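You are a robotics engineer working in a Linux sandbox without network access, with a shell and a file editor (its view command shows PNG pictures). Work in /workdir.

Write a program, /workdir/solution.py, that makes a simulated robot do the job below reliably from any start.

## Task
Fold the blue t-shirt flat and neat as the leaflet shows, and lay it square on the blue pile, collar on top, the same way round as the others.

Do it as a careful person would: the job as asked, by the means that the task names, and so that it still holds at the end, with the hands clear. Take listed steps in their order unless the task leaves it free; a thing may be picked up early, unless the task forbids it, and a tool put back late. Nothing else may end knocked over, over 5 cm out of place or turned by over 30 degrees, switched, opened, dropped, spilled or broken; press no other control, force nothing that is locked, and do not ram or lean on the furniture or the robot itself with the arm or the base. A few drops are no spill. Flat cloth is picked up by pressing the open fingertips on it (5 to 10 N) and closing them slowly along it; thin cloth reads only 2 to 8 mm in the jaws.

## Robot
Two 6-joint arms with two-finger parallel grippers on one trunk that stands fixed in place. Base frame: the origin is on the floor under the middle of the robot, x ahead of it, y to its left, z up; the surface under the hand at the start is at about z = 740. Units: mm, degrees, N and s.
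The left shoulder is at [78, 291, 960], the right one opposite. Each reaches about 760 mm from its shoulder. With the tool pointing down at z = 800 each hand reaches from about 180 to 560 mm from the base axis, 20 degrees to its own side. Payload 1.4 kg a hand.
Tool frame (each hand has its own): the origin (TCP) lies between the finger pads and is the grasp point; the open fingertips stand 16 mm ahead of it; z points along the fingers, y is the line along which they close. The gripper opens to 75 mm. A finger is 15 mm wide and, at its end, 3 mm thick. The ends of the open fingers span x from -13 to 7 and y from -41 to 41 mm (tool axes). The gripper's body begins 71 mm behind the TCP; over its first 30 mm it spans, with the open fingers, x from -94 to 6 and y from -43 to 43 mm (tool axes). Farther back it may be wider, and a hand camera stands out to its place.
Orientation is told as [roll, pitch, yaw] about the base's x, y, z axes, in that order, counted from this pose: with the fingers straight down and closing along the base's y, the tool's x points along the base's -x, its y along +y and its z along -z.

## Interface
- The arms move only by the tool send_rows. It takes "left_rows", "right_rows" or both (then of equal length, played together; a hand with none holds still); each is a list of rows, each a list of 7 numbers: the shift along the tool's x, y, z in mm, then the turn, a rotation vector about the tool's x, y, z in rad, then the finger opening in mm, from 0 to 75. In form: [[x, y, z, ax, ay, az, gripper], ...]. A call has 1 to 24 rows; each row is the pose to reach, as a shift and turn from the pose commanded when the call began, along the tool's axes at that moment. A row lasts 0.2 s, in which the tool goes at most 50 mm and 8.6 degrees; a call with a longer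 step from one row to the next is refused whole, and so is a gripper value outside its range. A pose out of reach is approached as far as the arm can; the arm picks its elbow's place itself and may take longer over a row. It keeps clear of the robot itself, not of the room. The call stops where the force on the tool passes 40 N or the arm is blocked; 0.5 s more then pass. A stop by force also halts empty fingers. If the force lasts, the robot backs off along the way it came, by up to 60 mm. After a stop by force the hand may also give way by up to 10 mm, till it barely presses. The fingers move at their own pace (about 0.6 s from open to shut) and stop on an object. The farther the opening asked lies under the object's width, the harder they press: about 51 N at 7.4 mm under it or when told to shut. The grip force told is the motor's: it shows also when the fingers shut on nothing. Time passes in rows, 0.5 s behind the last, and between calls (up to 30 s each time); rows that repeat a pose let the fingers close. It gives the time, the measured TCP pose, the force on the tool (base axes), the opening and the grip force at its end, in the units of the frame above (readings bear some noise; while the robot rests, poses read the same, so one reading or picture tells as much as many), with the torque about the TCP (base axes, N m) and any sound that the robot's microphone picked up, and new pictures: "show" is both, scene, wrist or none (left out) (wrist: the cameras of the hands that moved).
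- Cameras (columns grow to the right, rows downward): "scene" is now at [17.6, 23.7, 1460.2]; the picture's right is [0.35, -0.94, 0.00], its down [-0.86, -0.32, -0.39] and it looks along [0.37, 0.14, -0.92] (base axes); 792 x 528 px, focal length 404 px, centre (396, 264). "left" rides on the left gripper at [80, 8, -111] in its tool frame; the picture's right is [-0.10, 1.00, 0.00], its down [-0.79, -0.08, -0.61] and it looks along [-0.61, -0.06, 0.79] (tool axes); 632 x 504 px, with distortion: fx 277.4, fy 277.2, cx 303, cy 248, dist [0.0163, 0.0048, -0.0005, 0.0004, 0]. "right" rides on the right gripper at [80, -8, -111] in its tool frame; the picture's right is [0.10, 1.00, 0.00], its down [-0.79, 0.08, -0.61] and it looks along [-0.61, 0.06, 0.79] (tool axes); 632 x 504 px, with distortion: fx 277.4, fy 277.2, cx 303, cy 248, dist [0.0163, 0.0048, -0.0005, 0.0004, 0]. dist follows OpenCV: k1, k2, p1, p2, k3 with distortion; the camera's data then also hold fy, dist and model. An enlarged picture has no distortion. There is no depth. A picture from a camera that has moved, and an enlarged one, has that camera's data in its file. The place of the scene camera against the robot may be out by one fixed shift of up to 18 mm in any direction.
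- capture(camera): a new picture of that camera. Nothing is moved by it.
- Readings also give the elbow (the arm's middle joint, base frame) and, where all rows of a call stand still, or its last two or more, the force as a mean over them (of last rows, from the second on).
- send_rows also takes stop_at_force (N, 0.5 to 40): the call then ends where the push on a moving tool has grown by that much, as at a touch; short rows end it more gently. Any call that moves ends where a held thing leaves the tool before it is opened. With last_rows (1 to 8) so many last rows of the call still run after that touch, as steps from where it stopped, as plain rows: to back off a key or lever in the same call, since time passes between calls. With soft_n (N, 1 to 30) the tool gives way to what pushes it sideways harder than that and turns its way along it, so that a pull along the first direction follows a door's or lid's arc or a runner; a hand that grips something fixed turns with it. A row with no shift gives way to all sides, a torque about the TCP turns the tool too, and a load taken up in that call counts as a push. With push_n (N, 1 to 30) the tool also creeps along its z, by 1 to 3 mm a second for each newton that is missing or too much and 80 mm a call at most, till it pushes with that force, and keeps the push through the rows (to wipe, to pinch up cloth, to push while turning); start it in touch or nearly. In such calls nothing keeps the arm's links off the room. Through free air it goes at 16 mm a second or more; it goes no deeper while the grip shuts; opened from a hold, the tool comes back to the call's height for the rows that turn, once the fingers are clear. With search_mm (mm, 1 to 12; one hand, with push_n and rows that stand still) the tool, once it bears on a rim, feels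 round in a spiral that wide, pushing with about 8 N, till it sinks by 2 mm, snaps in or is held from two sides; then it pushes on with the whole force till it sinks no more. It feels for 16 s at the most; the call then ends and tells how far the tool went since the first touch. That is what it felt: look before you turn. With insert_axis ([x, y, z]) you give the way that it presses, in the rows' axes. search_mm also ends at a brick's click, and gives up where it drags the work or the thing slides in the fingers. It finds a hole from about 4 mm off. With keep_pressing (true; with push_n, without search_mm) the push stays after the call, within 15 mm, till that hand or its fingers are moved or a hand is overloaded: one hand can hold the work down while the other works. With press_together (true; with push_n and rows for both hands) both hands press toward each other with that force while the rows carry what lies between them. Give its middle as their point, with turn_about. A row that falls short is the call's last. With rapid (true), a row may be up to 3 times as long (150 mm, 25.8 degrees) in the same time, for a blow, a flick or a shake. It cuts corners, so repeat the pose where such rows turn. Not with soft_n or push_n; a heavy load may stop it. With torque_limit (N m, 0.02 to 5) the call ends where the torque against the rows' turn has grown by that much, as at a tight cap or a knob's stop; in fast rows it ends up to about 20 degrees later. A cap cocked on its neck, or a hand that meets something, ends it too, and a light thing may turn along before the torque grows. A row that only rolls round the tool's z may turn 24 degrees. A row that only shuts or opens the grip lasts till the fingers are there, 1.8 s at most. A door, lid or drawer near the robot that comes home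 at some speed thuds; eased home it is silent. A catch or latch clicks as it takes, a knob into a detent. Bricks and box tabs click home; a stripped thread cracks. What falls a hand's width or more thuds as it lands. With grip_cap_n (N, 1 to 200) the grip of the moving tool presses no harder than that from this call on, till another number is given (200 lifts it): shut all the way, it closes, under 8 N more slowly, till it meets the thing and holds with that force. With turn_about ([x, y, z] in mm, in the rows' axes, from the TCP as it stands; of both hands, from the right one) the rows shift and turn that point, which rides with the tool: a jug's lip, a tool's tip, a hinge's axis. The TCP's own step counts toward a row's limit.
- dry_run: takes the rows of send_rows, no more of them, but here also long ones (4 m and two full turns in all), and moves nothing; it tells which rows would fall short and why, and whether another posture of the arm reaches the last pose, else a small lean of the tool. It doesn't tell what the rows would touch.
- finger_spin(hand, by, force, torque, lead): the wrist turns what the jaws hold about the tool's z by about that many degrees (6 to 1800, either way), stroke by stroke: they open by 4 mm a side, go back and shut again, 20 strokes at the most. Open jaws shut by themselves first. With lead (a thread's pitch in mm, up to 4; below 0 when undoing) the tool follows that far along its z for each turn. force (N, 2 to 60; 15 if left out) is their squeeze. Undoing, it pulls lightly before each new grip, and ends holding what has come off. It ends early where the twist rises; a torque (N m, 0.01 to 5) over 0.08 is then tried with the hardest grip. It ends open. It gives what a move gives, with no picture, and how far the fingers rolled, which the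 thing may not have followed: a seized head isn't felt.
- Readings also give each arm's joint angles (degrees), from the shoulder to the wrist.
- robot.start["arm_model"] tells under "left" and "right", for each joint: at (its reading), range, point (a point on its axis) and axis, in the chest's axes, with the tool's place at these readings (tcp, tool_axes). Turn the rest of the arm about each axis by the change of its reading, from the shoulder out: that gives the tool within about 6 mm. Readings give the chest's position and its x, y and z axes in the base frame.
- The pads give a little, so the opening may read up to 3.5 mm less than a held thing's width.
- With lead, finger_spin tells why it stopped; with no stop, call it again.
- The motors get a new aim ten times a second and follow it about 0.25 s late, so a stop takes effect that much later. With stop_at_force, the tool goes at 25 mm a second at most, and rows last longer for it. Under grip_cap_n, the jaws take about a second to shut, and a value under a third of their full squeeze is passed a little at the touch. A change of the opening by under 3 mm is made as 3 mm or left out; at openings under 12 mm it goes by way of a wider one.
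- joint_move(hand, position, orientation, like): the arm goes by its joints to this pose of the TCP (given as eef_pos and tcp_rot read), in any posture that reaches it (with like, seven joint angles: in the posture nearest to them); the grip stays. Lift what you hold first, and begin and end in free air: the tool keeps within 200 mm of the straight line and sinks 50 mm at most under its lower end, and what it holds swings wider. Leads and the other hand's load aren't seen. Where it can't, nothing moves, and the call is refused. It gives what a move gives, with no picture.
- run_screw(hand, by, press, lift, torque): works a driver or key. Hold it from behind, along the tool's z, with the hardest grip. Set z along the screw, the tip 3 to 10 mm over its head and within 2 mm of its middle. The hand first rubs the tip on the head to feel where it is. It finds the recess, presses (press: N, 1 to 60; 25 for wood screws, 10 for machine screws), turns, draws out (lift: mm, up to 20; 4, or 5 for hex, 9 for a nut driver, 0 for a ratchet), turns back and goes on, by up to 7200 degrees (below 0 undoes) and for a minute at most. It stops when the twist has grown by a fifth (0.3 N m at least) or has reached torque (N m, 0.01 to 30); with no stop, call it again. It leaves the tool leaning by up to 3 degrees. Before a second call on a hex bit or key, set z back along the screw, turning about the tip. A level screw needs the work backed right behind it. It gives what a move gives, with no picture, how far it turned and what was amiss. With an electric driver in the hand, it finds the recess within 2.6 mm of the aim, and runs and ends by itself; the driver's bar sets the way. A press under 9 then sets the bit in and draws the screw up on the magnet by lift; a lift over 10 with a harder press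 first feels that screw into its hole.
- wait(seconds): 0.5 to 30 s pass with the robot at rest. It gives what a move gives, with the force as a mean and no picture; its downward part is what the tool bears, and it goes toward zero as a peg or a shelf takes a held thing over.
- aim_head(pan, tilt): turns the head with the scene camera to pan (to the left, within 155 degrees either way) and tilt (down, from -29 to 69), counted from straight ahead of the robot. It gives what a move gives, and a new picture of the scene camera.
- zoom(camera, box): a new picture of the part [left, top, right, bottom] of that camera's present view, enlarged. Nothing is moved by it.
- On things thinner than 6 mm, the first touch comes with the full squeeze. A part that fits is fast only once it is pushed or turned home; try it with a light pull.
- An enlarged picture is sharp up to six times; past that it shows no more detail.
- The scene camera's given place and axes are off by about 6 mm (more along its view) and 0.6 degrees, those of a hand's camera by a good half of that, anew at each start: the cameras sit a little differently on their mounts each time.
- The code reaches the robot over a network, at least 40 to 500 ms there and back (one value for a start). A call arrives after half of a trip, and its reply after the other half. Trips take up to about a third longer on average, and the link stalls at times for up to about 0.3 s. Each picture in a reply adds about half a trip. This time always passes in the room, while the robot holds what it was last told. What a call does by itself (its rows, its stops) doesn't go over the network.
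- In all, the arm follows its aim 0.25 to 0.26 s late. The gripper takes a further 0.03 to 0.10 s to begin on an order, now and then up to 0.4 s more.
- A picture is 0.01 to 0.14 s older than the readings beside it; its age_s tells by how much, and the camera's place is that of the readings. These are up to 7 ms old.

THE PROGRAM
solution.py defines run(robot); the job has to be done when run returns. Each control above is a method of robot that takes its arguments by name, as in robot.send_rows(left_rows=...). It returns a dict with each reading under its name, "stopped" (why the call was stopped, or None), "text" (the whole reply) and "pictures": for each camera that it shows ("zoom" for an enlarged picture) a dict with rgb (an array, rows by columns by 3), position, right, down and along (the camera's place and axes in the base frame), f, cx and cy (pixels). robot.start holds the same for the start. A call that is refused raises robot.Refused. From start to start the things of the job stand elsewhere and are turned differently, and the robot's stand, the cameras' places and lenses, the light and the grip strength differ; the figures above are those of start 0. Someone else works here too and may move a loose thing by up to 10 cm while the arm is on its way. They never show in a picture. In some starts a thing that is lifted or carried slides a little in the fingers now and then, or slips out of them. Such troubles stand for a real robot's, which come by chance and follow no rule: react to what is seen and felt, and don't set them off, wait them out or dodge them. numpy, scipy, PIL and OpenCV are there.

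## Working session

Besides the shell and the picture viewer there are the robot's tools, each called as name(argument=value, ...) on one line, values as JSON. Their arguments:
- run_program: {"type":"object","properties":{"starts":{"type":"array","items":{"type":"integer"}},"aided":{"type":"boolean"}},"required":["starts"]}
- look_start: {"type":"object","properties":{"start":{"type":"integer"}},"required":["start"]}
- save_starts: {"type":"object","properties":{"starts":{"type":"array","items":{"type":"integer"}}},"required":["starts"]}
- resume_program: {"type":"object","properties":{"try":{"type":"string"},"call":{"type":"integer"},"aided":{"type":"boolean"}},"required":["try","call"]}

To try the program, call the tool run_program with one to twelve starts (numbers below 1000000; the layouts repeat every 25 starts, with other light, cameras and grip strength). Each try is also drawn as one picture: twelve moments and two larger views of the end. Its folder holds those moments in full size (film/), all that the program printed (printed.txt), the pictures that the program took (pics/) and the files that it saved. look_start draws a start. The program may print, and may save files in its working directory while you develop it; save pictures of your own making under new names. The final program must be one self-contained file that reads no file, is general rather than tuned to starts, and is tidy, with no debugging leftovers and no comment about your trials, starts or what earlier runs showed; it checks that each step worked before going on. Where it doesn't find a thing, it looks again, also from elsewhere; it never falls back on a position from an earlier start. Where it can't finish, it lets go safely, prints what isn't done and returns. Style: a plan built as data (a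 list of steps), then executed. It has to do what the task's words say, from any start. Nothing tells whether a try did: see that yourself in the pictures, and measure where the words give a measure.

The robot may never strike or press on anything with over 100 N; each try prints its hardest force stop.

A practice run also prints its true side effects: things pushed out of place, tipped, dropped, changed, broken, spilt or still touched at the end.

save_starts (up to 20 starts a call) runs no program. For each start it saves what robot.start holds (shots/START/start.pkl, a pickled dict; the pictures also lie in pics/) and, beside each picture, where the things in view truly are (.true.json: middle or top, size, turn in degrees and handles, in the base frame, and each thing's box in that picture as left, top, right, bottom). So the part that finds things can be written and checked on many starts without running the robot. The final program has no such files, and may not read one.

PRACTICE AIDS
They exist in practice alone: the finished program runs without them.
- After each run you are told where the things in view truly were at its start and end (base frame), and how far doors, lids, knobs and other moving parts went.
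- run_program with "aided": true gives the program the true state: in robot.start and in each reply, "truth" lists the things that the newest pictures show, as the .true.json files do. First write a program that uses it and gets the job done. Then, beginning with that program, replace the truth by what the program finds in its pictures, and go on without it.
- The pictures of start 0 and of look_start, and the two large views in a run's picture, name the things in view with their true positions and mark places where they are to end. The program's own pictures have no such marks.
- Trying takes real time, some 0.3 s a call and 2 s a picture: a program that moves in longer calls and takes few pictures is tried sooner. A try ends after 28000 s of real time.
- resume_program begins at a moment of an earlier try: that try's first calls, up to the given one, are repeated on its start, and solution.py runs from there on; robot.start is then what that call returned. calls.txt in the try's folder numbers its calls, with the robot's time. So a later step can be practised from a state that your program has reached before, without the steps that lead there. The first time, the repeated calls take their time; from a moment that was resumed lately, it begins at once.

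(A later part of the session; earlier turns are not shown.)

```bash
cd /workdir; wc -l src/*.py; cat src/c_job.py
```

```text
  322 src/a_core.py
  265 src/b_see.py
  612 src/c_job.py
   47 src/dev_head.py
   23 src/e1.py
   10 src/ed.py
   44 src/fake.py
   12 src/fin.py
    8 src/flm.py
   15 src/fw.py
   22 src/hc.py
   14 src/hem.py
   24 src/lay.py
    4 src/lib.py
   16 src/mk.py
   14 src/pin.py
   26 src/row.py
   17 src/sd.py
   28 src/sheet.py
   22 src/sides.py
   12 src/sl.py
   20 src/ws2.py
   45 src/wsee.py
    1 src/x_dev.py
 1623 total


# ---------------------------------------------------------------- the job

PARK = {h: (vec(130, 520 * SIDE[h], 965), ori(60 * SIDE[h])) for h in HANDS}
WORK_AREA = Spot((465, 100), 0).corners(295, 500)
GYRATION = 120.0                    # mean radius at which the table bears the pile
PACKET_Y, LANDING_Y = -75.0, 175.0  # where packet and pile lie side by side for both hands
SPREAD = {"sleeve": (330, 226), "hem": (20, 133)}       # (u, v) of the pinches on a side that lies spread out
CREASES = {"sleeve": 96.0, "hem": 90.0}                 # the v at which a side is folded
HALF_WIDTHS = {"sleeve": 88.0, "hem": 88.0}             # what should come of that
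TRIES = 3


class Grip(namedtuple("Grip", "point inward opening axes")):
    """A pinch: where the inner finger stands, the way from the outer finger to it, the opening, the tool's axes."""

    def middle(self, height):
        return self.point - self.inward * self.opening / 2 + height * UP

    def lookout(self, height):
        """Over the pinch, but so far ahead that the hand's camera sees past the robot's stand."""
        short = PLATE[1][0] + 22 - (self.middle(0) + self.axes @ CAMERA_IN_TOOL)[0]
        return self.middle(height) + (np.clip(short, 0, 30), 0, 0)

    def leaning(self, by):
        """The same with the outer finger lower, so that it bears on the cloth and gathers it."""
        return self._replace(axes=turn(np.cross(self.inward, UP), by) @ self.axes)


def glide(start, goal):
    """Spots along the steady bend that leads from the start to the goal."""
    by = wrap(goal.angle - start.angle)
    chord = goal.point - start.point
    share = np.linspace(0, 1, int(np.linalg.norm(chord) / 15) + 2)
    length = share * np.sinc(share * by / 360) / np.sinc(by / 360)
    return [Spot(start.point + turn(UP, (s - 1) * by / 2) @ chord * k, start.angle + s * by) for s, k in zip(share, length)]


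def push_line(start, goal):
    """For pushing the pile along that bend: the heading into the side to push on, the push's skew, and its place."""
    by = wrap(goal.angle - start.angle)
    u, v = start.moved(0, 0, by / 2).local(goal.point)
    side = 90 * round(np.degrees(np.arctan2(v, u)) / 90)
    skew = np.arctan2(v, u) - np.radians(side)
    lever = GYRATION**2 * np.radians(by) / max(np.hypot(u, v), 1)
    return side, np.degrees(skew), -(lever + PILE[side // 90 % 2] * np.sin(np.clip(skew, -0.2, 0.2)))


class Job:
    def __init__(self, robot):
        self.arms = Arms(robot)
        self.eyes = Eyes(robot, self.arms)
        self.picture = None                         # of the whole work area
        self.shirt = None                           # at the hem's middle
        self.first_hem = self.first_side = None     # the hem's x as found, and the side that is folded first
        self.loose = SPREAD                         # what is still to fold in on the present side
        self.creases = dict(CREASES)                # the v at which it is folded
        self.outline = OUTLINE                      # (u, v) round the shirt, later round the packet
        self.off_middle = 0.0                       # the collar's v on the strip
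        self.packet = self.length = None            # at its middle
        self.pile = self.home = None                # at its middle: now, and where it belongs
        self.top, self.print_to_pile = PILE[2], (PRINT_TO_PILE, 0, 0)
        self.attempt = 0                            # at the present step

    # ------------------------------------------------------------ finding things

    def survey(self):
        self.arms.travel(PARK)
        self.eyes.look_elsewhere()
        self.picture = self.eyes.zoom(WORK_AREA)

    def locate(self):
        cam = self.eyes.corrected(self.picture)
        mark, score = View(cam, self.top).find_print()
        log("pile", mark, score)  # DEV
        if score < 0.5:
            return False
        self.set_pile(mark.moved(*self.print_to_pile))
        view = View(cam, 2).without(self.pile)
        piece = view.piece()
        if piece is None:
            return False
        self.shirt, score = view.match_outline(OUTLINE, Spot((piece.min(0) + piece.max(0)) / 2, 0).moved(-NECK / 2))
        log("shirt", self.shirt, score)  # DEV
        self.first_hem, self.first_side = self.shirt.point[0], -1 if self.shirt.point[1] > 0 else 1
        frame = turn(vec(0, 1, 0), 30)      # the leaflet leans back behind the shirt's left shoulder
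        self.arms.obstacles["leaflet"] = (self.shirt.at(NECK, 435) + frame @ vec(50, 0, 150), frame, vec(50, 300, 160))
        return score > 0.4

    def set_pile(self, spot):
        self.pile = spot
        self.arms.obstacles["pile"] = (spot.point, turn(UP, spot.angle), vec(*PILE[:2], self.top))

    def calibrate(self):
        """Set the camera's height by the shirt's size, and its place by the fingertips held over the shirt."""
        view = View(self.eyes.corrected(self.picture), 2)
        scale = max(np.arange(0.955, 1.046, 0.005), key=lambda s: view.match_outline(OUTLINE * s, self.shirt, 8, 1)[1])
        self.eyes.error[2] += (view.cam["position"][2] - view.z) * (1 - 1 / scale)
        for ahead in (430, 460, 400):
            tips = {h: self.shirt.at(ahead - self.shirt.point[0], 70 * SIDE[h]) for h in HANDS}
            tips = {h: p + (view.cam["position"] - p) * 0.105 for h, p in tips.items()}
            axes = {h: turn(vec(0, 1, 0), 12) @ ori(-90 * SIDE[h], 35) for h in HANDS}
            self.arms.travel({h: (tips[h], axes[h]) for h in HANDS}, dict.fromkeys(HANDS, 0))
            errors = [e for h in HANDS if (e := self.eyes.fingertip_error(*self.arms.measured(h))) is not None]
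            log("scale", scale, "tips", errors)  # DEV
            if len(errors) == 2 and np.linalg.norm(errors[0] - errors[1]) < 32:
                self.eyes.error += np.mean(errors, 0)
                return
        print("The fingertips were not seen clearly; going on with the camera's given place.")

    def look(self, spot, half_length, half_width, height):
        """Take the arms out of the way and look at the cloth about this spot."""
        self.arms.travel(PARK)
        for area in (spot.corners(half_length, half_width), WORK_AREA, WORK_AREA):
            view = self.eyes.view(area, height).without(self.pile)
            if view.piece() is not None:
                return view
            self.eyes.look_elsewhere()
        raise Failed("the shirt is not in sight")

    def seen_pile(self):
        """Where the print on its top shirt shows the pile to be, or None."""
        view = self.eyes.view(self.pile.corners(250, 250), self.top)
        mark, score = view.match_print(self.pile.moved(*-np.array(self.print_to_pile)), 120, 45)
        log("pile", mark.moved(*self.print_to_pile), score)  # DEV
        return mark.moved(*self.print_to_pile) if score > 0.55 else None

    def find_pile(self):
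        self.arms.travel(PARK)
        for _ in range(TRIES):
            if spot := self.seen_pile():
                return self.set_pile(spot)
            self.eyes.look_elsewhere()
        raise Failed("the pile is not in sight")

    def pile_moved(self):
        """A glance past the arms: True if the pile is not where it was."""
        spot = self.seen_pile()
        moved = spot is not None and not spot.near(self.pile, 15, 8)
        if moved:
            self.set_pile(spot)
        return moved

    def find_packet(self, trust=2.0):
        """Measure the folded shirt on the table; the way it is thought to point counts so many times more."""
        view = self.look(self.packet, 230, 230, 20)
        piece = view.piece()
        middle, _, angle = cv2.minAreaRect(piece[:, :2].astype(np.float32))
        spots = [Spot(middle, self.packet.angle + wrap(angle - self.packet.angle, 90) + by) for by in (0, 90, 180, -90)]
        log("signs", view.collar_signs(spots))  # DEV
        spot = spots[np.argmax(view.collar_signs(spots) * (trust, 1, 1, 1))]
        spot, widths = view.band(spot, np.linspace(-80, 60, 11))
        across = spot.at(0, np.linspace(-60, 60, 13))
        fold, collar = np.median(view.reach(across, -spot.u)), view.reach(across, spot.u).max()
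        self.length = fold + collar - P("LB", 6)
        self.packet = spot.moved(self.length / 2 - fold)
        self.outline = np.c_[self.packet.local(piece[::4])]
        log("packet", self.packet, "length", self.length, widths)  # DEV
        if widths.max() > 235 or not 170 < self.length < 270:
            raise Failed("the shirt does not lie folded to the size of the pile")

    # ------------------------------------------------------------ taking and leaving cloth

    def grip_at(self, hand, point, inward, opening, spread, ahead, other=None):
        """The roomiest pinch that closes within the spread of the inward heading and points about so far ahead."""
        off, flip, tilt = grid(np.arange(-spread, spread + 1, 5.0), [-90, 90], np.arange(-35, 38, 5.0))
        ways = np.array([heading(inward + a) for a in off])
        axes = turn(np.cross(ways, UP), P("GL", 3)) @ ori(inward + off + flip, tilt)
        eye = axes @ CAMERA_IN_TOOL     # the stand must not hide the fingertips from the hand's camera
        hidden = PLATE[1][0] - point[0] + 18 - eye[:, 0] * np.minimum(85 / eye[:, 2], 1)
        middle = point - ways * opening / 2
        away = (point - arm_base(hand)) * (1, 1, 0)     # the cloth may prove to lie a little farther off
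        tips = np.stack([middle - 4 * UP, point - 4 * UP + 0 * ways, middle + 50 * UP,
                         middle + 18 * away / np.linalg.norm(away) + 25 * UP], 1)
        balls = other and posture(OTHER[hand], other.point, other.axes)[2]
        cost = (abs(off) + 0.3 * abs(tilt * np.sign(axes[:, 0, 0]) + ahead) + 25 * (axes[:, 0, 0] > 0)
                + 500 * (hidden > 8) + 0.5 * np.maximum(hidden + 15, 0))
        i, room = self.arms.choose(hand, tips, np.repeat(axes[:, None], 4, 1), cost, balls)
        log("grip", hand, point, "off", off[i], "yaw", inward + off[i] + flip[i], "tilt", tilt[i], "gap", other and round(arm_gap(posture(hand, point, axes[i])[2], balls)), "room", round(room))  # DEV
        return Grip(point, ways[i], opening, axes[i])

    def sight(self, hand, grip, picture, outline, height):
        """The pinch moved to where the hand's own picture shows the cloth, but clear of the robot's stand."""
        near = outline[np.linalg.norm(outline - grip.point, axis=1) < 105]
        offset, score = self.eyes.from_hand(hand, picture, height).match_edge(near) if len(near) else (None, 0)
        log("sighted", hand, offset, score, "h", height)  # DEV
        _D.setdefault("sights", []).append((hand, grip.point, outline, height, picture, self.eyes.mounts)); _pk.dump(_D["sights"], open("sights.pkl", "wb"))  # DEV
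        if score < 0.12:
            raise Missed("the cloth's edge is not where it was seen")
        offsets = offset + np.outer(np.arange(0, 25, 2), (1, 0, 0))
        room = self.arms.slack(hand, grip.middle(-4) + offsets, grip.axes)[0]
        return grip._replace(point=grip.point + offsets[np.argmax(room >= min(room.max() - 2, 3))])

    def set_down(self, grips, thickness, force):
        """Press the open fingertips on the cloth."""
        arms = self.arms
        heights = (thickness + 14, thickness + 14, 8 + thickness / 5)
        arms.move({h: [(g.middle(z + arms.droop(h, g.opening)), g.axes, g.opening) for z in heights] for h, g in grips.items()})
        arms.press(grips, force)

    def close(self, grips):
        """Draw the outer fingers along the table to the inner ones."""
        arms, shares = self.arms, np.minimum(np.arange(1, 10) / 7, 1)
        ways = {h: g.inward * g.opening / 2 + (arms.droop(h, 0) - arms.droop(h, g.opening)) * UP for h, g in grips.items()}
        ends = {h: arms.aim[h][0] + ways[h] for h in grips}
        if not arms.move({h: [(ends[h] - ways[h] * (1 - s), None, g.opening * (1 - s)) for s in shares] for h, g in grips.items()}):
            arms.move({h: [(ends[h] + 2 * UP, None, 0)] for h in grips}, step=4, hold=3)

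    def place(self, planned, outline, thickness, force):
        """Set the open fingers on the cloth where the hands' own pictures show it. Gives these pinches."""
        arms = self.arms
        arms.move({h: [(g.lookout(thickness + 16 + arms.droop(h, 75)), g.axes, 75)] * 2 for h, g in planned.items()}, show="wrist")
        pictures = arms.last["pictures"]
        first = {h: self.sight(h, g, pictures[h], outline, 3) for h, g in planned.items()}
        self.set_down(first, thickness, force)
        # The pictures are slanted, so they tell more once the table's height has been felt.
        grips = {h: self.sight(h, g, pictures[h], outline, arms.ground[h] - TABLE + 1) for h, g in planned.items()}
        if astray := [h for h in grips if np.linalg.norm(grips[h].point - first[h].point) > 4]:
            arms.shift(dict.fromkeys(astray, 22 * UP))
            self.set_down({h: grips[h] for h in astray}, thickness, force)
        return grips

    def pinch(self, planned, outline, thickness, force=4.5):
        """Take the cloth by its edge. Gives how far from the plan each hand found it."""
        arms, empty, grips = self.arms, list(planned), {}
        arms.travel({h: (g.lookout(thickness + 50), g.axes) for h, g in planned.items()}, dict.fromkeys(planned, 75))
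        for lean, more, least in ((0, 0, 1.45), (4, 2.5, 1.45), (-3, 5, 0.8)):
            grips.update(self.place({h: planned[h].leaning(lean) for h in empty}, outline, thickness, force + more))
            self.close({h: grips[h] for h in empty})
            if not (empty := [h for h in empty if not arms.holds(h, least)]):
                return {h: grips[h].point - planned[h].point for h in grips}
            log("MISSED", empty)  # DEV
            arms.shift(dict.fromkeys(empty, (thickness + 22) * UP), gap=25, hold=1)
        raise Missed("the cloth could not be pinched")

    def play(self, poses, **options):
        if not self.arms.move(poses, **options) or not all(map(self.arms.holds, poses)):
            raise Missed("the cloth was not carried all the way")

    def carry(self, tips, **options):
        """Carry the pinched cloth along {hand: tips}."""
        self.play(self.arms.course(tips, {h: self.arms.aim[h][1] for h in tips}), **options)

    def abreast(self, stations, apart):
        """Poses of two hands that face each other and close along u, at stations (spot, height, pitch, give).

        The hands lean away from the robot, by the same angle times each station's give, as far as reach asks."""
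< truncated lines 275-359 >
...       widest = np.argmax(edge * (stations > 250))
        found = {"sleeve": (stations[widest], edge[widest] - 28), "hem": (30, min(edge[:5].max(), 165) - 31)}
        if loose := {name: spot for name, spot in found.items() if spot[1] > 105}:
            seen = view.piece()[::4]
            self.loose = loose
            self.outline = np.r_[np.c_[self.shirt.local(seen[seen[:, 0] > view.hidden_to])], OUTLINE[OUTLINE[:, 0] == 0]]
            return False
        self.loose, self.outline = SPREAD, OUTLINE
        if order < 0:
            self.find_strip(view)
        else:       # the second side makes up for a first that came out wide or narrow
            for name, part in (("hem", edge[:6]), ("sleeve", edge[-8:-1])):
                self.creases[name] = CREASES[name] + np.clip(0.6 * (HALF_WIDTHS[name] - np.median(part)), -8, 8)
            log("creases", self.creases)  # DEV
        return True

    def find_strip(self, view=None):
        """Measure the shirt with both sides in."""
        view = view or self.look(self.shirt.moved(NECK / 2), 300, 250, 4)
        strip, widths = view.band(self.shirt, np.linspace(60, 390, 15))
        collar, _ = view.match_outline(COLLAR, strip, 50, 0, 0)
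        ahead, self.off_middle = strip.local(collar.point)
        hem = 100 - np.median(view.reach(strip.at(100, np.linspace(-60, 60, 7)), -strip.u))
        self.shirt = strip.moved(hem if strip.at(hem)[0] > view.hidden_to else ahead)
        self.outline = np.c_[self.shirt.local(view.piece()[::4])]
        log("strip", self.shirt, "length", ahead + NECK - hem, "off", self.off_middle, _, widths)  # DEV
        if widths.max() > 235:
            raise Failed("the sides do not lie folded in")

    def too_near(self, line):
        return line - self.shirt.at(0, vec(-70, 70))[:, 0].min()

    def draw_clear(self, line):
        """Slide the shirt away by its neck till its hem lies at this x, so that the hands have room there."""
        short = self.too_near(line)
        if short < 10:
            return
        start, choices = self.shirt.at(NECK - 26), []
        tips = self.shirt.at(*grid(NECK - 26 + vec(0, short), [0], [0, 50]))
        tilt, spin = grid(np.arange(0, 61, 5.0), np.arange(-90, 91, 15.0))
        for h in HANDS:
            way = start - arm_base(h)
            axes = ori(np.degrees(np.arctan2(way[1], way[0])), tilt, spin)
            i, room = self.arms.choose(h, tips, np.repeat(axes[:, None], 4, 1), 0.3 * tilt + 0.05 * abs(spin))
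            choices.append((min(room, 15) - tilt[i] / 10, h, axes[i]))
        _, hand, axes = max(choices)
        log("drag", hand, short, "room", _)  # DEV
        self.arms.travel({hand: (start + 50 * UP, axes)}, {hand: 0})
        self.arms.move({hand: [(start + 9 * UP, None, None)]})
        self.arms.press([hand], 4)
        self.arms.shift({hand: (short + 4) * self.shirt.u}, step=8)
        self.arms.lift([hand])
        self.shirt = self.shirt.moved(short)

    def corner_is_clear(self, line):
        return self.side_is_in(1) and self.too_near(line) < 20

    def hem_is_clear(self, line):
        self.find_strip()
        return self.too_near(line) < 14

    # ------------------------------------------------------------ hem to collar

    def facing(self, spot, pitch=0.0):
        """Axes for two hands that face each other across the spot and close along its u."""
        return {h: turn(spot.v, pitch) @ ori(spot.angle - 90 * SIDE[h], 30) for h in HANDS}

    def fold_hem(self):
        """Both hands raise the hem, draw the strip in, and lay the hem on the collar."""
        shirt, axes = self.shirt, self.facing(self.shirt)
        across = {h: P("HV", 64) * SIDE[h] for h in HANDS}
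        offsets = self.pinch({h: Grip(shirt.at(32, across[h]), shirt.u, 36, axes[h]).leaning(P("HL", 6)) for h in HANDS},
                             shirt.at(*self.outline.T), 14)
        top = Spot((230, np.clip(shirt.point[1], -40, 40)), shirt.angle)
        tops = {h: top.at(0, across[h]) + offsets[h] for h in HANDS}
        self.carry({h: np.linspace(self.arms.aim[h][0], tops[h] + 190 * UP, 9)[1:] for h in HANDS}, step=20)
        view = self.eyes.view(top.moved(260).corners(130, 150), 4)
        lying, score = view.match_outline(self.outline[self.outline[:, 0] > 330], top.moved(305 - NECK), 50, 9)
        log("collar", np.array(top.local(lying.at(NECK))), lying.angle - top.angle, score)  # DEV
        end = lying.moved(self.outline[:, 0].max() - P("HS", 52))
        t = np.linspace(0, np.pi / 2, 13)[1:]
        self.packet = end.moved(-70)
        self.lay({h: tops[h] + np.outer(np.sin(t), end.at(0, across[h]) - top.at(0, across[h]))
                  + np.outer(30 + 160 * np.cos(t), UP) for h in HANDS},
                 dict.fromkeys(HANDS, 25 * end.u), 24, self.facing(end, 15))

    def hem_is_up(self):
        if self.packet is None:
            self.find_strip()
            return False
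        self.find_packet(trust=20)
        return True

    # ------------------------------------------------------------ turned over, on the pile

    def turned(self):
        return Spot((max(self.first_hem + 92, 350), PACKET_Y), 183)

    def turn_round(self):
        """One hand's open fingertips bear on the packet and turn it, so that its fold lies away from the robot."""
        arms, start, goal, choices = self.arms, self.packet, self.turned(), []
        share = np.r_[0, np.linspace(0, 1, 26), 1]
        tips = start.at(0, 0, 14) + np.outer(share, goal.point - start.point)
        tips[[0, -1], 2] += 60
        way, first = grid([-1, 1], np.arange(-180, 180, 10.0))
        by = way * (way * (goal.angle - start.angle) % 360)
        by += 0.1 * by + 5 * way      # the cloth trails the fingers
        axes = ori(first[:, None] + np.outer(by, share))
        for h in HANDS:
            i, room = arms.choose(h, tips, axes, abs(by) / 10 + abs(wrap(first - start.angle, 180)) / P("TV", 5))
            choices.append((min(room, 15) - abs(by[i]) / 10, h, i))
        _, hand, i = max(choices)
        log("twirl", hand, by[i], "first", first[i], "room", _ + abs(by[i]) / 10)  # DEV
        arms.travel({hand: (tips[0], axes[i, 0])}, {hand: 75})
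        arms.move({hand: [(tips[1], None, None)]})
        arms.press([hand], P("TF", 6.5) + 2.5 * self.attempt)
        tips[1:-1, 2] = arms.aim[hand][0][2]
        arms.move({hand: [(tip, a, None) for tip, a in zip(tips[1:-1], axes[i, 1:-1])]}, step=12, smooth=True)
        arms.lift([hand], 70)
        self.packet = goal

    def is_turned(self):
        self.find_packet()
        return self.packet.near(self.turned(), 35 + 5 * self.attempt, 14 + 7 * self.attempt)

    def slide(self, goal, leans, clearance):
        """The left hand's open fingers push the pile over the table by one of its sides."""
        pile, arms = self.pile, self.arms
        side, _, offset = push_line(pile, goal)
        half, across = PILE[:2][::-1 if side % 180 else 1]
        offset = np.clip(offset, 58 - across, across - 58)
        faces = [s.moved(0, 0, side).moved(-half - P("PG", 6), offset) for s in glide(pile, goal)]
        faces = [faces[0].moved(-clearance)] * 2 + faces + [faces[-1].moved(-24)] * 2
        tips = np.array([f.point for f in faces])
        tips[[0, -1], 2] += self.top + 45
        lean, roll = grid(leans, np.arange(-25, 26, 5))
        axes = ori(np.array([f.angle for f in faces]), lean[:, None], 180)
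        axes = np.array([[turn(f.u, r) for f in faces] for r in roll]) @ axes
        del arms.obstacles["pile"]
        i, room = arms.choose("left", tips, axes, 0.3 * abs(lean - leans[0]) + 2 * abs(roll))
        log("slide", pile, goal, "side", side, "skew", _, "offset", offset, "lean", lean[i], "roll", roll[i], "room", round(room))  # DEV
        self.set_pile(pile)
        if room < -30:
            raise Failed("the hand has no room to slide the pile")
        opening = min(75, 750 / max(abs(roll[i]), 1))      # the higher fingertip still meets the lowest shirt
        arms.travel({"left": (tips[0], axes[i, 0])}, {"left": opening})
        if self.pile_moved():
            raise Missed("the pile has been moved")
        self.home = self.home or pile
        arms.move({"left": [(tips[1] + (8 + arms.droop("left", opening)) * UP, None, None)]}, step=20)
        arms.press(["left"], 3)
        if arms.ground["left"] > TABLE + 13:
            raise Missed("the fingers came down on something beside the pile")
        tips[1:-1, 2] = arms.measured("left")[0][2] + P("PH", 4)
        arms.move({"left": [(tip, a, None) for tip, a in zip(tips[1:-2], axes[i, 1:-2])]}, step=16, smooth=True)
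        self.set_pile(goal)
        arms.move({"left": [(tips[-2], None, None)]})
        arms.lift(["left"], tips[-1, 2] - tips[-2, 2])

    def fetch_pile(self):
        """The pile stands beyond the right hand's reach: slide it nearer, to where a straight push brings it."""
        def effort(spot):
            _, skew, offset = push_line(self.pile, spot)
            x = spot.point[0]
            return np.linalg.norm([skew / 4, offset / 45, (x - 410) / 50, max(355 - x, 0) / 30, (spot.angle + 3) / 12])
        self.find_pile()
        spots = [Spot((x, LANDING_Y), angle) for angle in range(-24, 21, 2)
                 for x in np.arange(self.first_hem + 120, min(self.first_hem + 290, 526), 5)]
        self.slide(min(spots, key=effort), [0, -10, 10, -20, 20, -30], 30)

    def pile_is_near(self):
        self.find_pile()
        return self.pile.point[1] < LANDING_Y + 50 and abs(self.pile.angle) < 35

    def way_over(self, fold, depth):
        """Both hands' poses from the pinch at the fold, up, and down onto the pile from its collar's end."""
        end = self.pile.moved(depth - self.length / 2 + P("DU", -7), P("DV", -3))
        high = PILE[2] + self.length - depth + P("CLR", 18)
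        t = np.linspace(0, 1, 13)
        along, height = 100 * (2 - np.sin(t * np.pi / 2) - t), PILE[2] + P("EZ", 22) + 72 * (np.cos(t * np.pi / 2) + 1 - t)
        stations = [(fold.moved(-5), 0, 8, 0), (fold.moved(-depth), 0, 8, 0), (fold.moved(-depth - 20), 80, 8, 0.2),
                    (fold.moved(-depth - 50), high, 0, 0.7), (end.moved(205), high, 0, 1)]
        pitch = np.interp(end.at(0, vec(-60, 60))[:, 0].min(), (215, 260), (12, -P("EP", 10)))     # clear of the stand
        stations += [(end.moved(a), z, pitch * s, 1 - s) for a, z, s in zip(along, height, t)]
        return self.abreast(stations, np.interp(range(len(stations)), (1, 4), (P("FV", 60), P("FV2", 63))))

    def turn_over(self):
        """Both hands lift the packet by its fold and lay it on the pile, face up."""
        fold, opening = Spot(self.packet.at(-self.length / 2), wrap(self.packet.angle + 180)), P("FO", 44)
        poses = self.way_over(fold, opening - 8)
        self.pinch({h: Grip(poses[h][1][0], -fold.u, opening, poses[h][1][1]) for h in HANDS},
                   self.packet.at(*self.outline.T), 40)
        self.play({h: poses[h][2:5] for h in HANDS}, step=25, hold=1)
        if self.pile_moved():
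            poses = self.way_over(fold, opening - 8)
        self.play({h: poses[h][4:] for h in HANDS})
        self.let_go(dict.fromkeys(HANDS, -P("SW", 25) * self.pile.u), P("REL", 30))

    def find_on_pile(self):
        """Find the packet on the pile by its print."""
        self.arms.travel(PARK)
        mark, score = self.eyes.view(self.pile.corners(190, 190), PILE[2] + THICK).match_print(self.pile, 90, 40)
        self.packet = mark.moved(P("PU", 151) - self.length / 2, -self.off_middle)
        log("on pile", np.array(self.pile.local(self.packet.point)), wrap(mark.angle - self.pile.angle), score)  # DEV
        if score < 0.5:
            raise Failed("the shirt does not lie face up on the pile")
        self.top, self.print_to_pile = PILE[2] + THICK, (*mark.local(self.pile.point), self.pile.angle - mark.angle)
        self.set_pile(self.pile)

    def is_over(self):
        self.arms.travel(PARK)
        if self.eyes.view(self.packet.corners(230, 230), 20).without(self.pile).piece() is not None:
            self.find_packet()
            return False
        self.find_on_pile()
        return True

    def is_square(self):
        return self.packet.near(self.pile, P("SQ2", 100), 30)

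    def return_pile(self):
        self.slide(self.home, P("RL", [20, 30, 10, 0]), 48)

    def pile_is_home(self):
        self.find_pile()
        log("home", np.array(self.home.local(self.pile.point)), self.pile.angle - self.home.angle)  # DEV
        return self.pile.near(self.home, 25, 14)

    def perform(self, step):
        """Act and check, again while the check finds things as they were."""
        reason = "it did not come out right"
        for self.attempt in range(TRIES):
            try:
                step.act(self, *step.arguments)
            except Missed as trouble:
                log("RETRY", trouble)  # DEV
                reason = trouble
                self.withdraw()
            if step.check(self, *step.arguments):
                return
            log("AGAIN", step.name)  # DEV
        raise Failed(reason)


# What is done, how it is checked, what both are given, and whether it is done even after a failure.
Step = namedtuple("Step", "name act check arguments always", defaults=[(), False])

PLAN = [
    Step("find the shirt and the pile", Job.survey, Job.locate),
    Step("set the camera by the fingertips", Job.calibrate, Job.locate),
    Step("fold the first side and sleeve in", Job.fold_side, Job.side_is_in, (1,)),
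    Step("make room at the other corner", Job.draw_clear, Job.corner_is_clear, (184,)),
    Step("fold the second side and sleeve in", Job.fold_side, Job.side_is_in, (-1,)),
    Step("make room at the hem", Job.draw_clear, Job.hem_is_clear, (240,)),
    Step("fold the hem to the collar", Job.fold_hem, Job.hem_is_up),
    Step("turn the packet round", Job.turn_round, Job.is_turned),
    Step("slide the pile within reach of both hands", Job.fetch_pile, Job.pile_is_near),
    Step("turn the packet over onto the pile", Job.turn_over, Job.is_over),
    Step("square it on the pile", Job.find_on_pile, Job.is_square),
    Step("slide the pile back to its place", Job.return_pile, Job.pile_is_home, always=True),
]


def run(robot):
    job, undone = Job(robot), []
    first = dev_begin(job, robot)  # DEV
    for step in PLAN:
        if dev_step(job, PLAN.index(step), first, step.name): continue  # DEV
        if undone and not (step.always and job.home):
            undone += [] if step.always else [step.name]
            continue
        try:
            job.perform(step)
        except (Failed, robot.Refused) as trouble:
            log("FAILED", step.name, trouble)  # DEV
            print(f"Could not {step.name}: {trouble}.")
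            undone.append(step.name)
            with suppress(Failed, robot.Refused):
                job.withdraw()
    print("Not done: " + "; ".join(undone) if undone else "The shirt is folded and lies on the pile.")
```

```bash
cd /workdir; sed -n 268,365p src/c_job.py
```

```text
        self.arms.move({h: [(tips[h], None, opening)] * 2 + [(tips[h] + by, None, None)] for h, by in sweeps.items()}, step=12)
        self.arms.lift(list(sweeps))

    def lay(self, tips, sweeps, opening, wanted=None):
        """Carry the cloth along {hand: tips} and leave it there."""
        count = len(next(iter(tips.values())))
        poses = self.arms.course({h: np.r_[tips[h], [tips[h][-1] + sweeps[h]]] for h in tips},
                                 wanted or {h: self.arms.aim[h][1] for h in tips},
                                 np.minimum(np.arange(1, count + 2) / count, 1))
        self.play({h: poses[h][:-1] for h in poses})
        self.let_go(sweeps, opening)

    def withdraw(self):
        """Put down what is held, open the hands and take them out of the way."""
        arms = self.arms
        holding = [h for h in HANDS if arms.holds(h) and arms.aim[h][0][2] > TABLE + 90]
        if holding:
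            arms.move(arms.course({h: np.linspace(arms.aim[h][0], (*arms.aim[h][0][:2], TABLE + 80), 6)[1:] for h in holding},
                                  {h: arms.aim[h][1] for h in holding}))
        arms.shift(dict.fromkeys(HANDS, 0 * UP), gap=30, hold=2)
        if low := [h for h in HANDS if arms.aim[h][0][2] < TABLE + 110]:
            arms.lift(low, 70)
        arms.travel(PARK)

    # ------------------------------------------------------------ sides and sleeves in

    def fold_side(self, order):
        """One hand takes the sleeve and the other the side by the hem; both lay them over the back."""
        side, shirt = self.first_side * order, self.shirt
        far, near = HANDS[::side]
        inward, outward = shirt.angle - 90 * side, shirt.v * side
        spots = {**SPREAD, **self.loose}
        (u, v), cuff = spots["hem"], shirt.at(*spots["sleeve"] * vec(1, side))
        corner = shirt.at(max(u, 190 - shirt.at(0, v * side)[0]), v * side)
        hem = self.grip_at(near, corner, inward, 34, 20, 0, self.grip_at(far, cuff, inward, 30, 45, 18))
        parts = {"sleeve": (far, self.grip_at(far, cuff, inward, 30, 45, 18, hem)), "hem": (near, hem)}
        grips = dict(parts[name] for name in self.loose)
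        for h in reversed(grips):       # the hem first: a miss there shifts the cloth
            self.pinch({h: grips[h]}, shirt.at(*self.outline[self.outline[:, 1] * side > 105].T), 4, 5.5)
        # The first side also draws the shirt toward the middle, where both hands reach the second.
        pull = max(np.interp(shirt.point[0], (180, 250), (-5, 20)) - side * shirt.point[1], 0) * (order > 0 and len(grips) > 1)
        t, tips = np.linspace(0, np.pi, P("N", 32) + 1)[1:], {}
        log("folding", self.creases["sleeve"] + 2 * side, self.creases["hem"])  # DEV
        arcs = {far: (2 * (spots["sleeve"][1] - self.creases["sleeve"] - 2 * side), P("HF", 118), 55 if side > 0 else 15),
                near: (2 * (v - self.creases["hem"]), P("HN", 46), 10)}
        for h in grips:
            way, arch, clear = arcs[h]
            height = np.maximum(arch * np.sin(t) + 3 + 12 * t / np.pi, clear * (t < 1.5) * (pull > 8))
            start = self.arms.measured(h)[0] * (1, 1, 0) + (self.arms.ground[h] + self.arms.droop(h, 0)) * UP
            tips[h] = start + np.outer(pull + way / 2 * (np.cos(t) - 1), outward) + np.outer(height, UP)
        if pull > 8:
            self.carry({h: np.linspace(self.arms.measured(h)[0] + 8 * UP, tips[h][0], 6) for h in tips}, step=12)
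        self.shirt = shirt.moved(0, side * (pull + 8))
        self.lay(tips, {h: -outward * (25 if h == far else 20) for h in tips}, 24)

    def side_is_in(self, order):
        side = self.first_side * order
        view = self.look(self.shirt.moved(NECK / 2), 300, 320, 4)
        half = np.c_[OUTLINE[:, 0], np.minimum(OUTLINE[:, 1] * self.first_side, 88) * self.first_side]
        self.shirt, score = view.match_outline(half[half[:, 1] * side < 70], self.shirt, 110 if order > 0 else 30)
        stations = np.linspace(60, 400, 18)
        edge = view.reach(self.shirt.at(stations), self.shirt.v * side)
        log("half", self.shirt, score, edge[::2])  # DEV
        if score < 0.3:
            raise Failed("the shirt's outline is no longer recognised")
        widest = np.argmax(edge * (stations > 250))
        found = {"sleeve": (stations[widest], edge[widest] - 28), "hem": (30, min(edge[:5].max(), 165) - 31)}
        if loose := {name: spot for name, spot in found.items() if spot[1] > 105}:
            seen = view.piece()[::4]
            self.loose = loose
            self.outline = np.r_[np.c_[self.shirt.local(seen[seen[:, 0] > view.hidden_to])], OUTLINE[OUTLINE[:, 0] == 0]]
            return False
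        self.loose, self.outline = SPREAD, OUTLINE
        if order < 0:
            self.find_strip(view)
        else:       # the second side makes up for a first that came out wide or narrow
            for name, part in (("hem", edge[:6]), ("sleeve", edge[-8:-1])):
                self.creases[name] = CREASES[name] + np.clip(0.6 * (HALF_WIDTHS[name] - np.median(part)), -8, 8)
            log("creases", self.creases)  # DEV
        return True

    def find_strip(self, view=None):
        """Measure the shirt with both sides in."""
        view = view or self.look(self.shirt.moved(NECK / 2), 300, 250, 4)
        strip, widths = view.band(self.shirt, np.linspace(60, 390, 15))
        collar, _ = view.match_outline(COLLAR, strip, 50, 0, 0)
        ahead, self.off_middle = strip.local(collar.point)
        hem = 100 - np.median(view.reach(strip.at(100, np.linspace(-60, 60, 7)), -strip.u))
        self.shirt = strip.moved(hem if strip.at(hem)[0] > view.hidden_to else ahead)
        self.outline = np.c_[self.shirt.local(view.piece()[::4])]
        log("strip", self.shirt, "length", ahead + NECK - hem, "off", self.off_middle, _, widths)  # DEV
        if widths.max() > 235:
            raise Failed("the sides do not lie folded in")

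    def too_near(self, line):
        return line - self.shirt.at(0, vec(-70, 70))[:, 0].min()

    def draw_clear(self, line):
```

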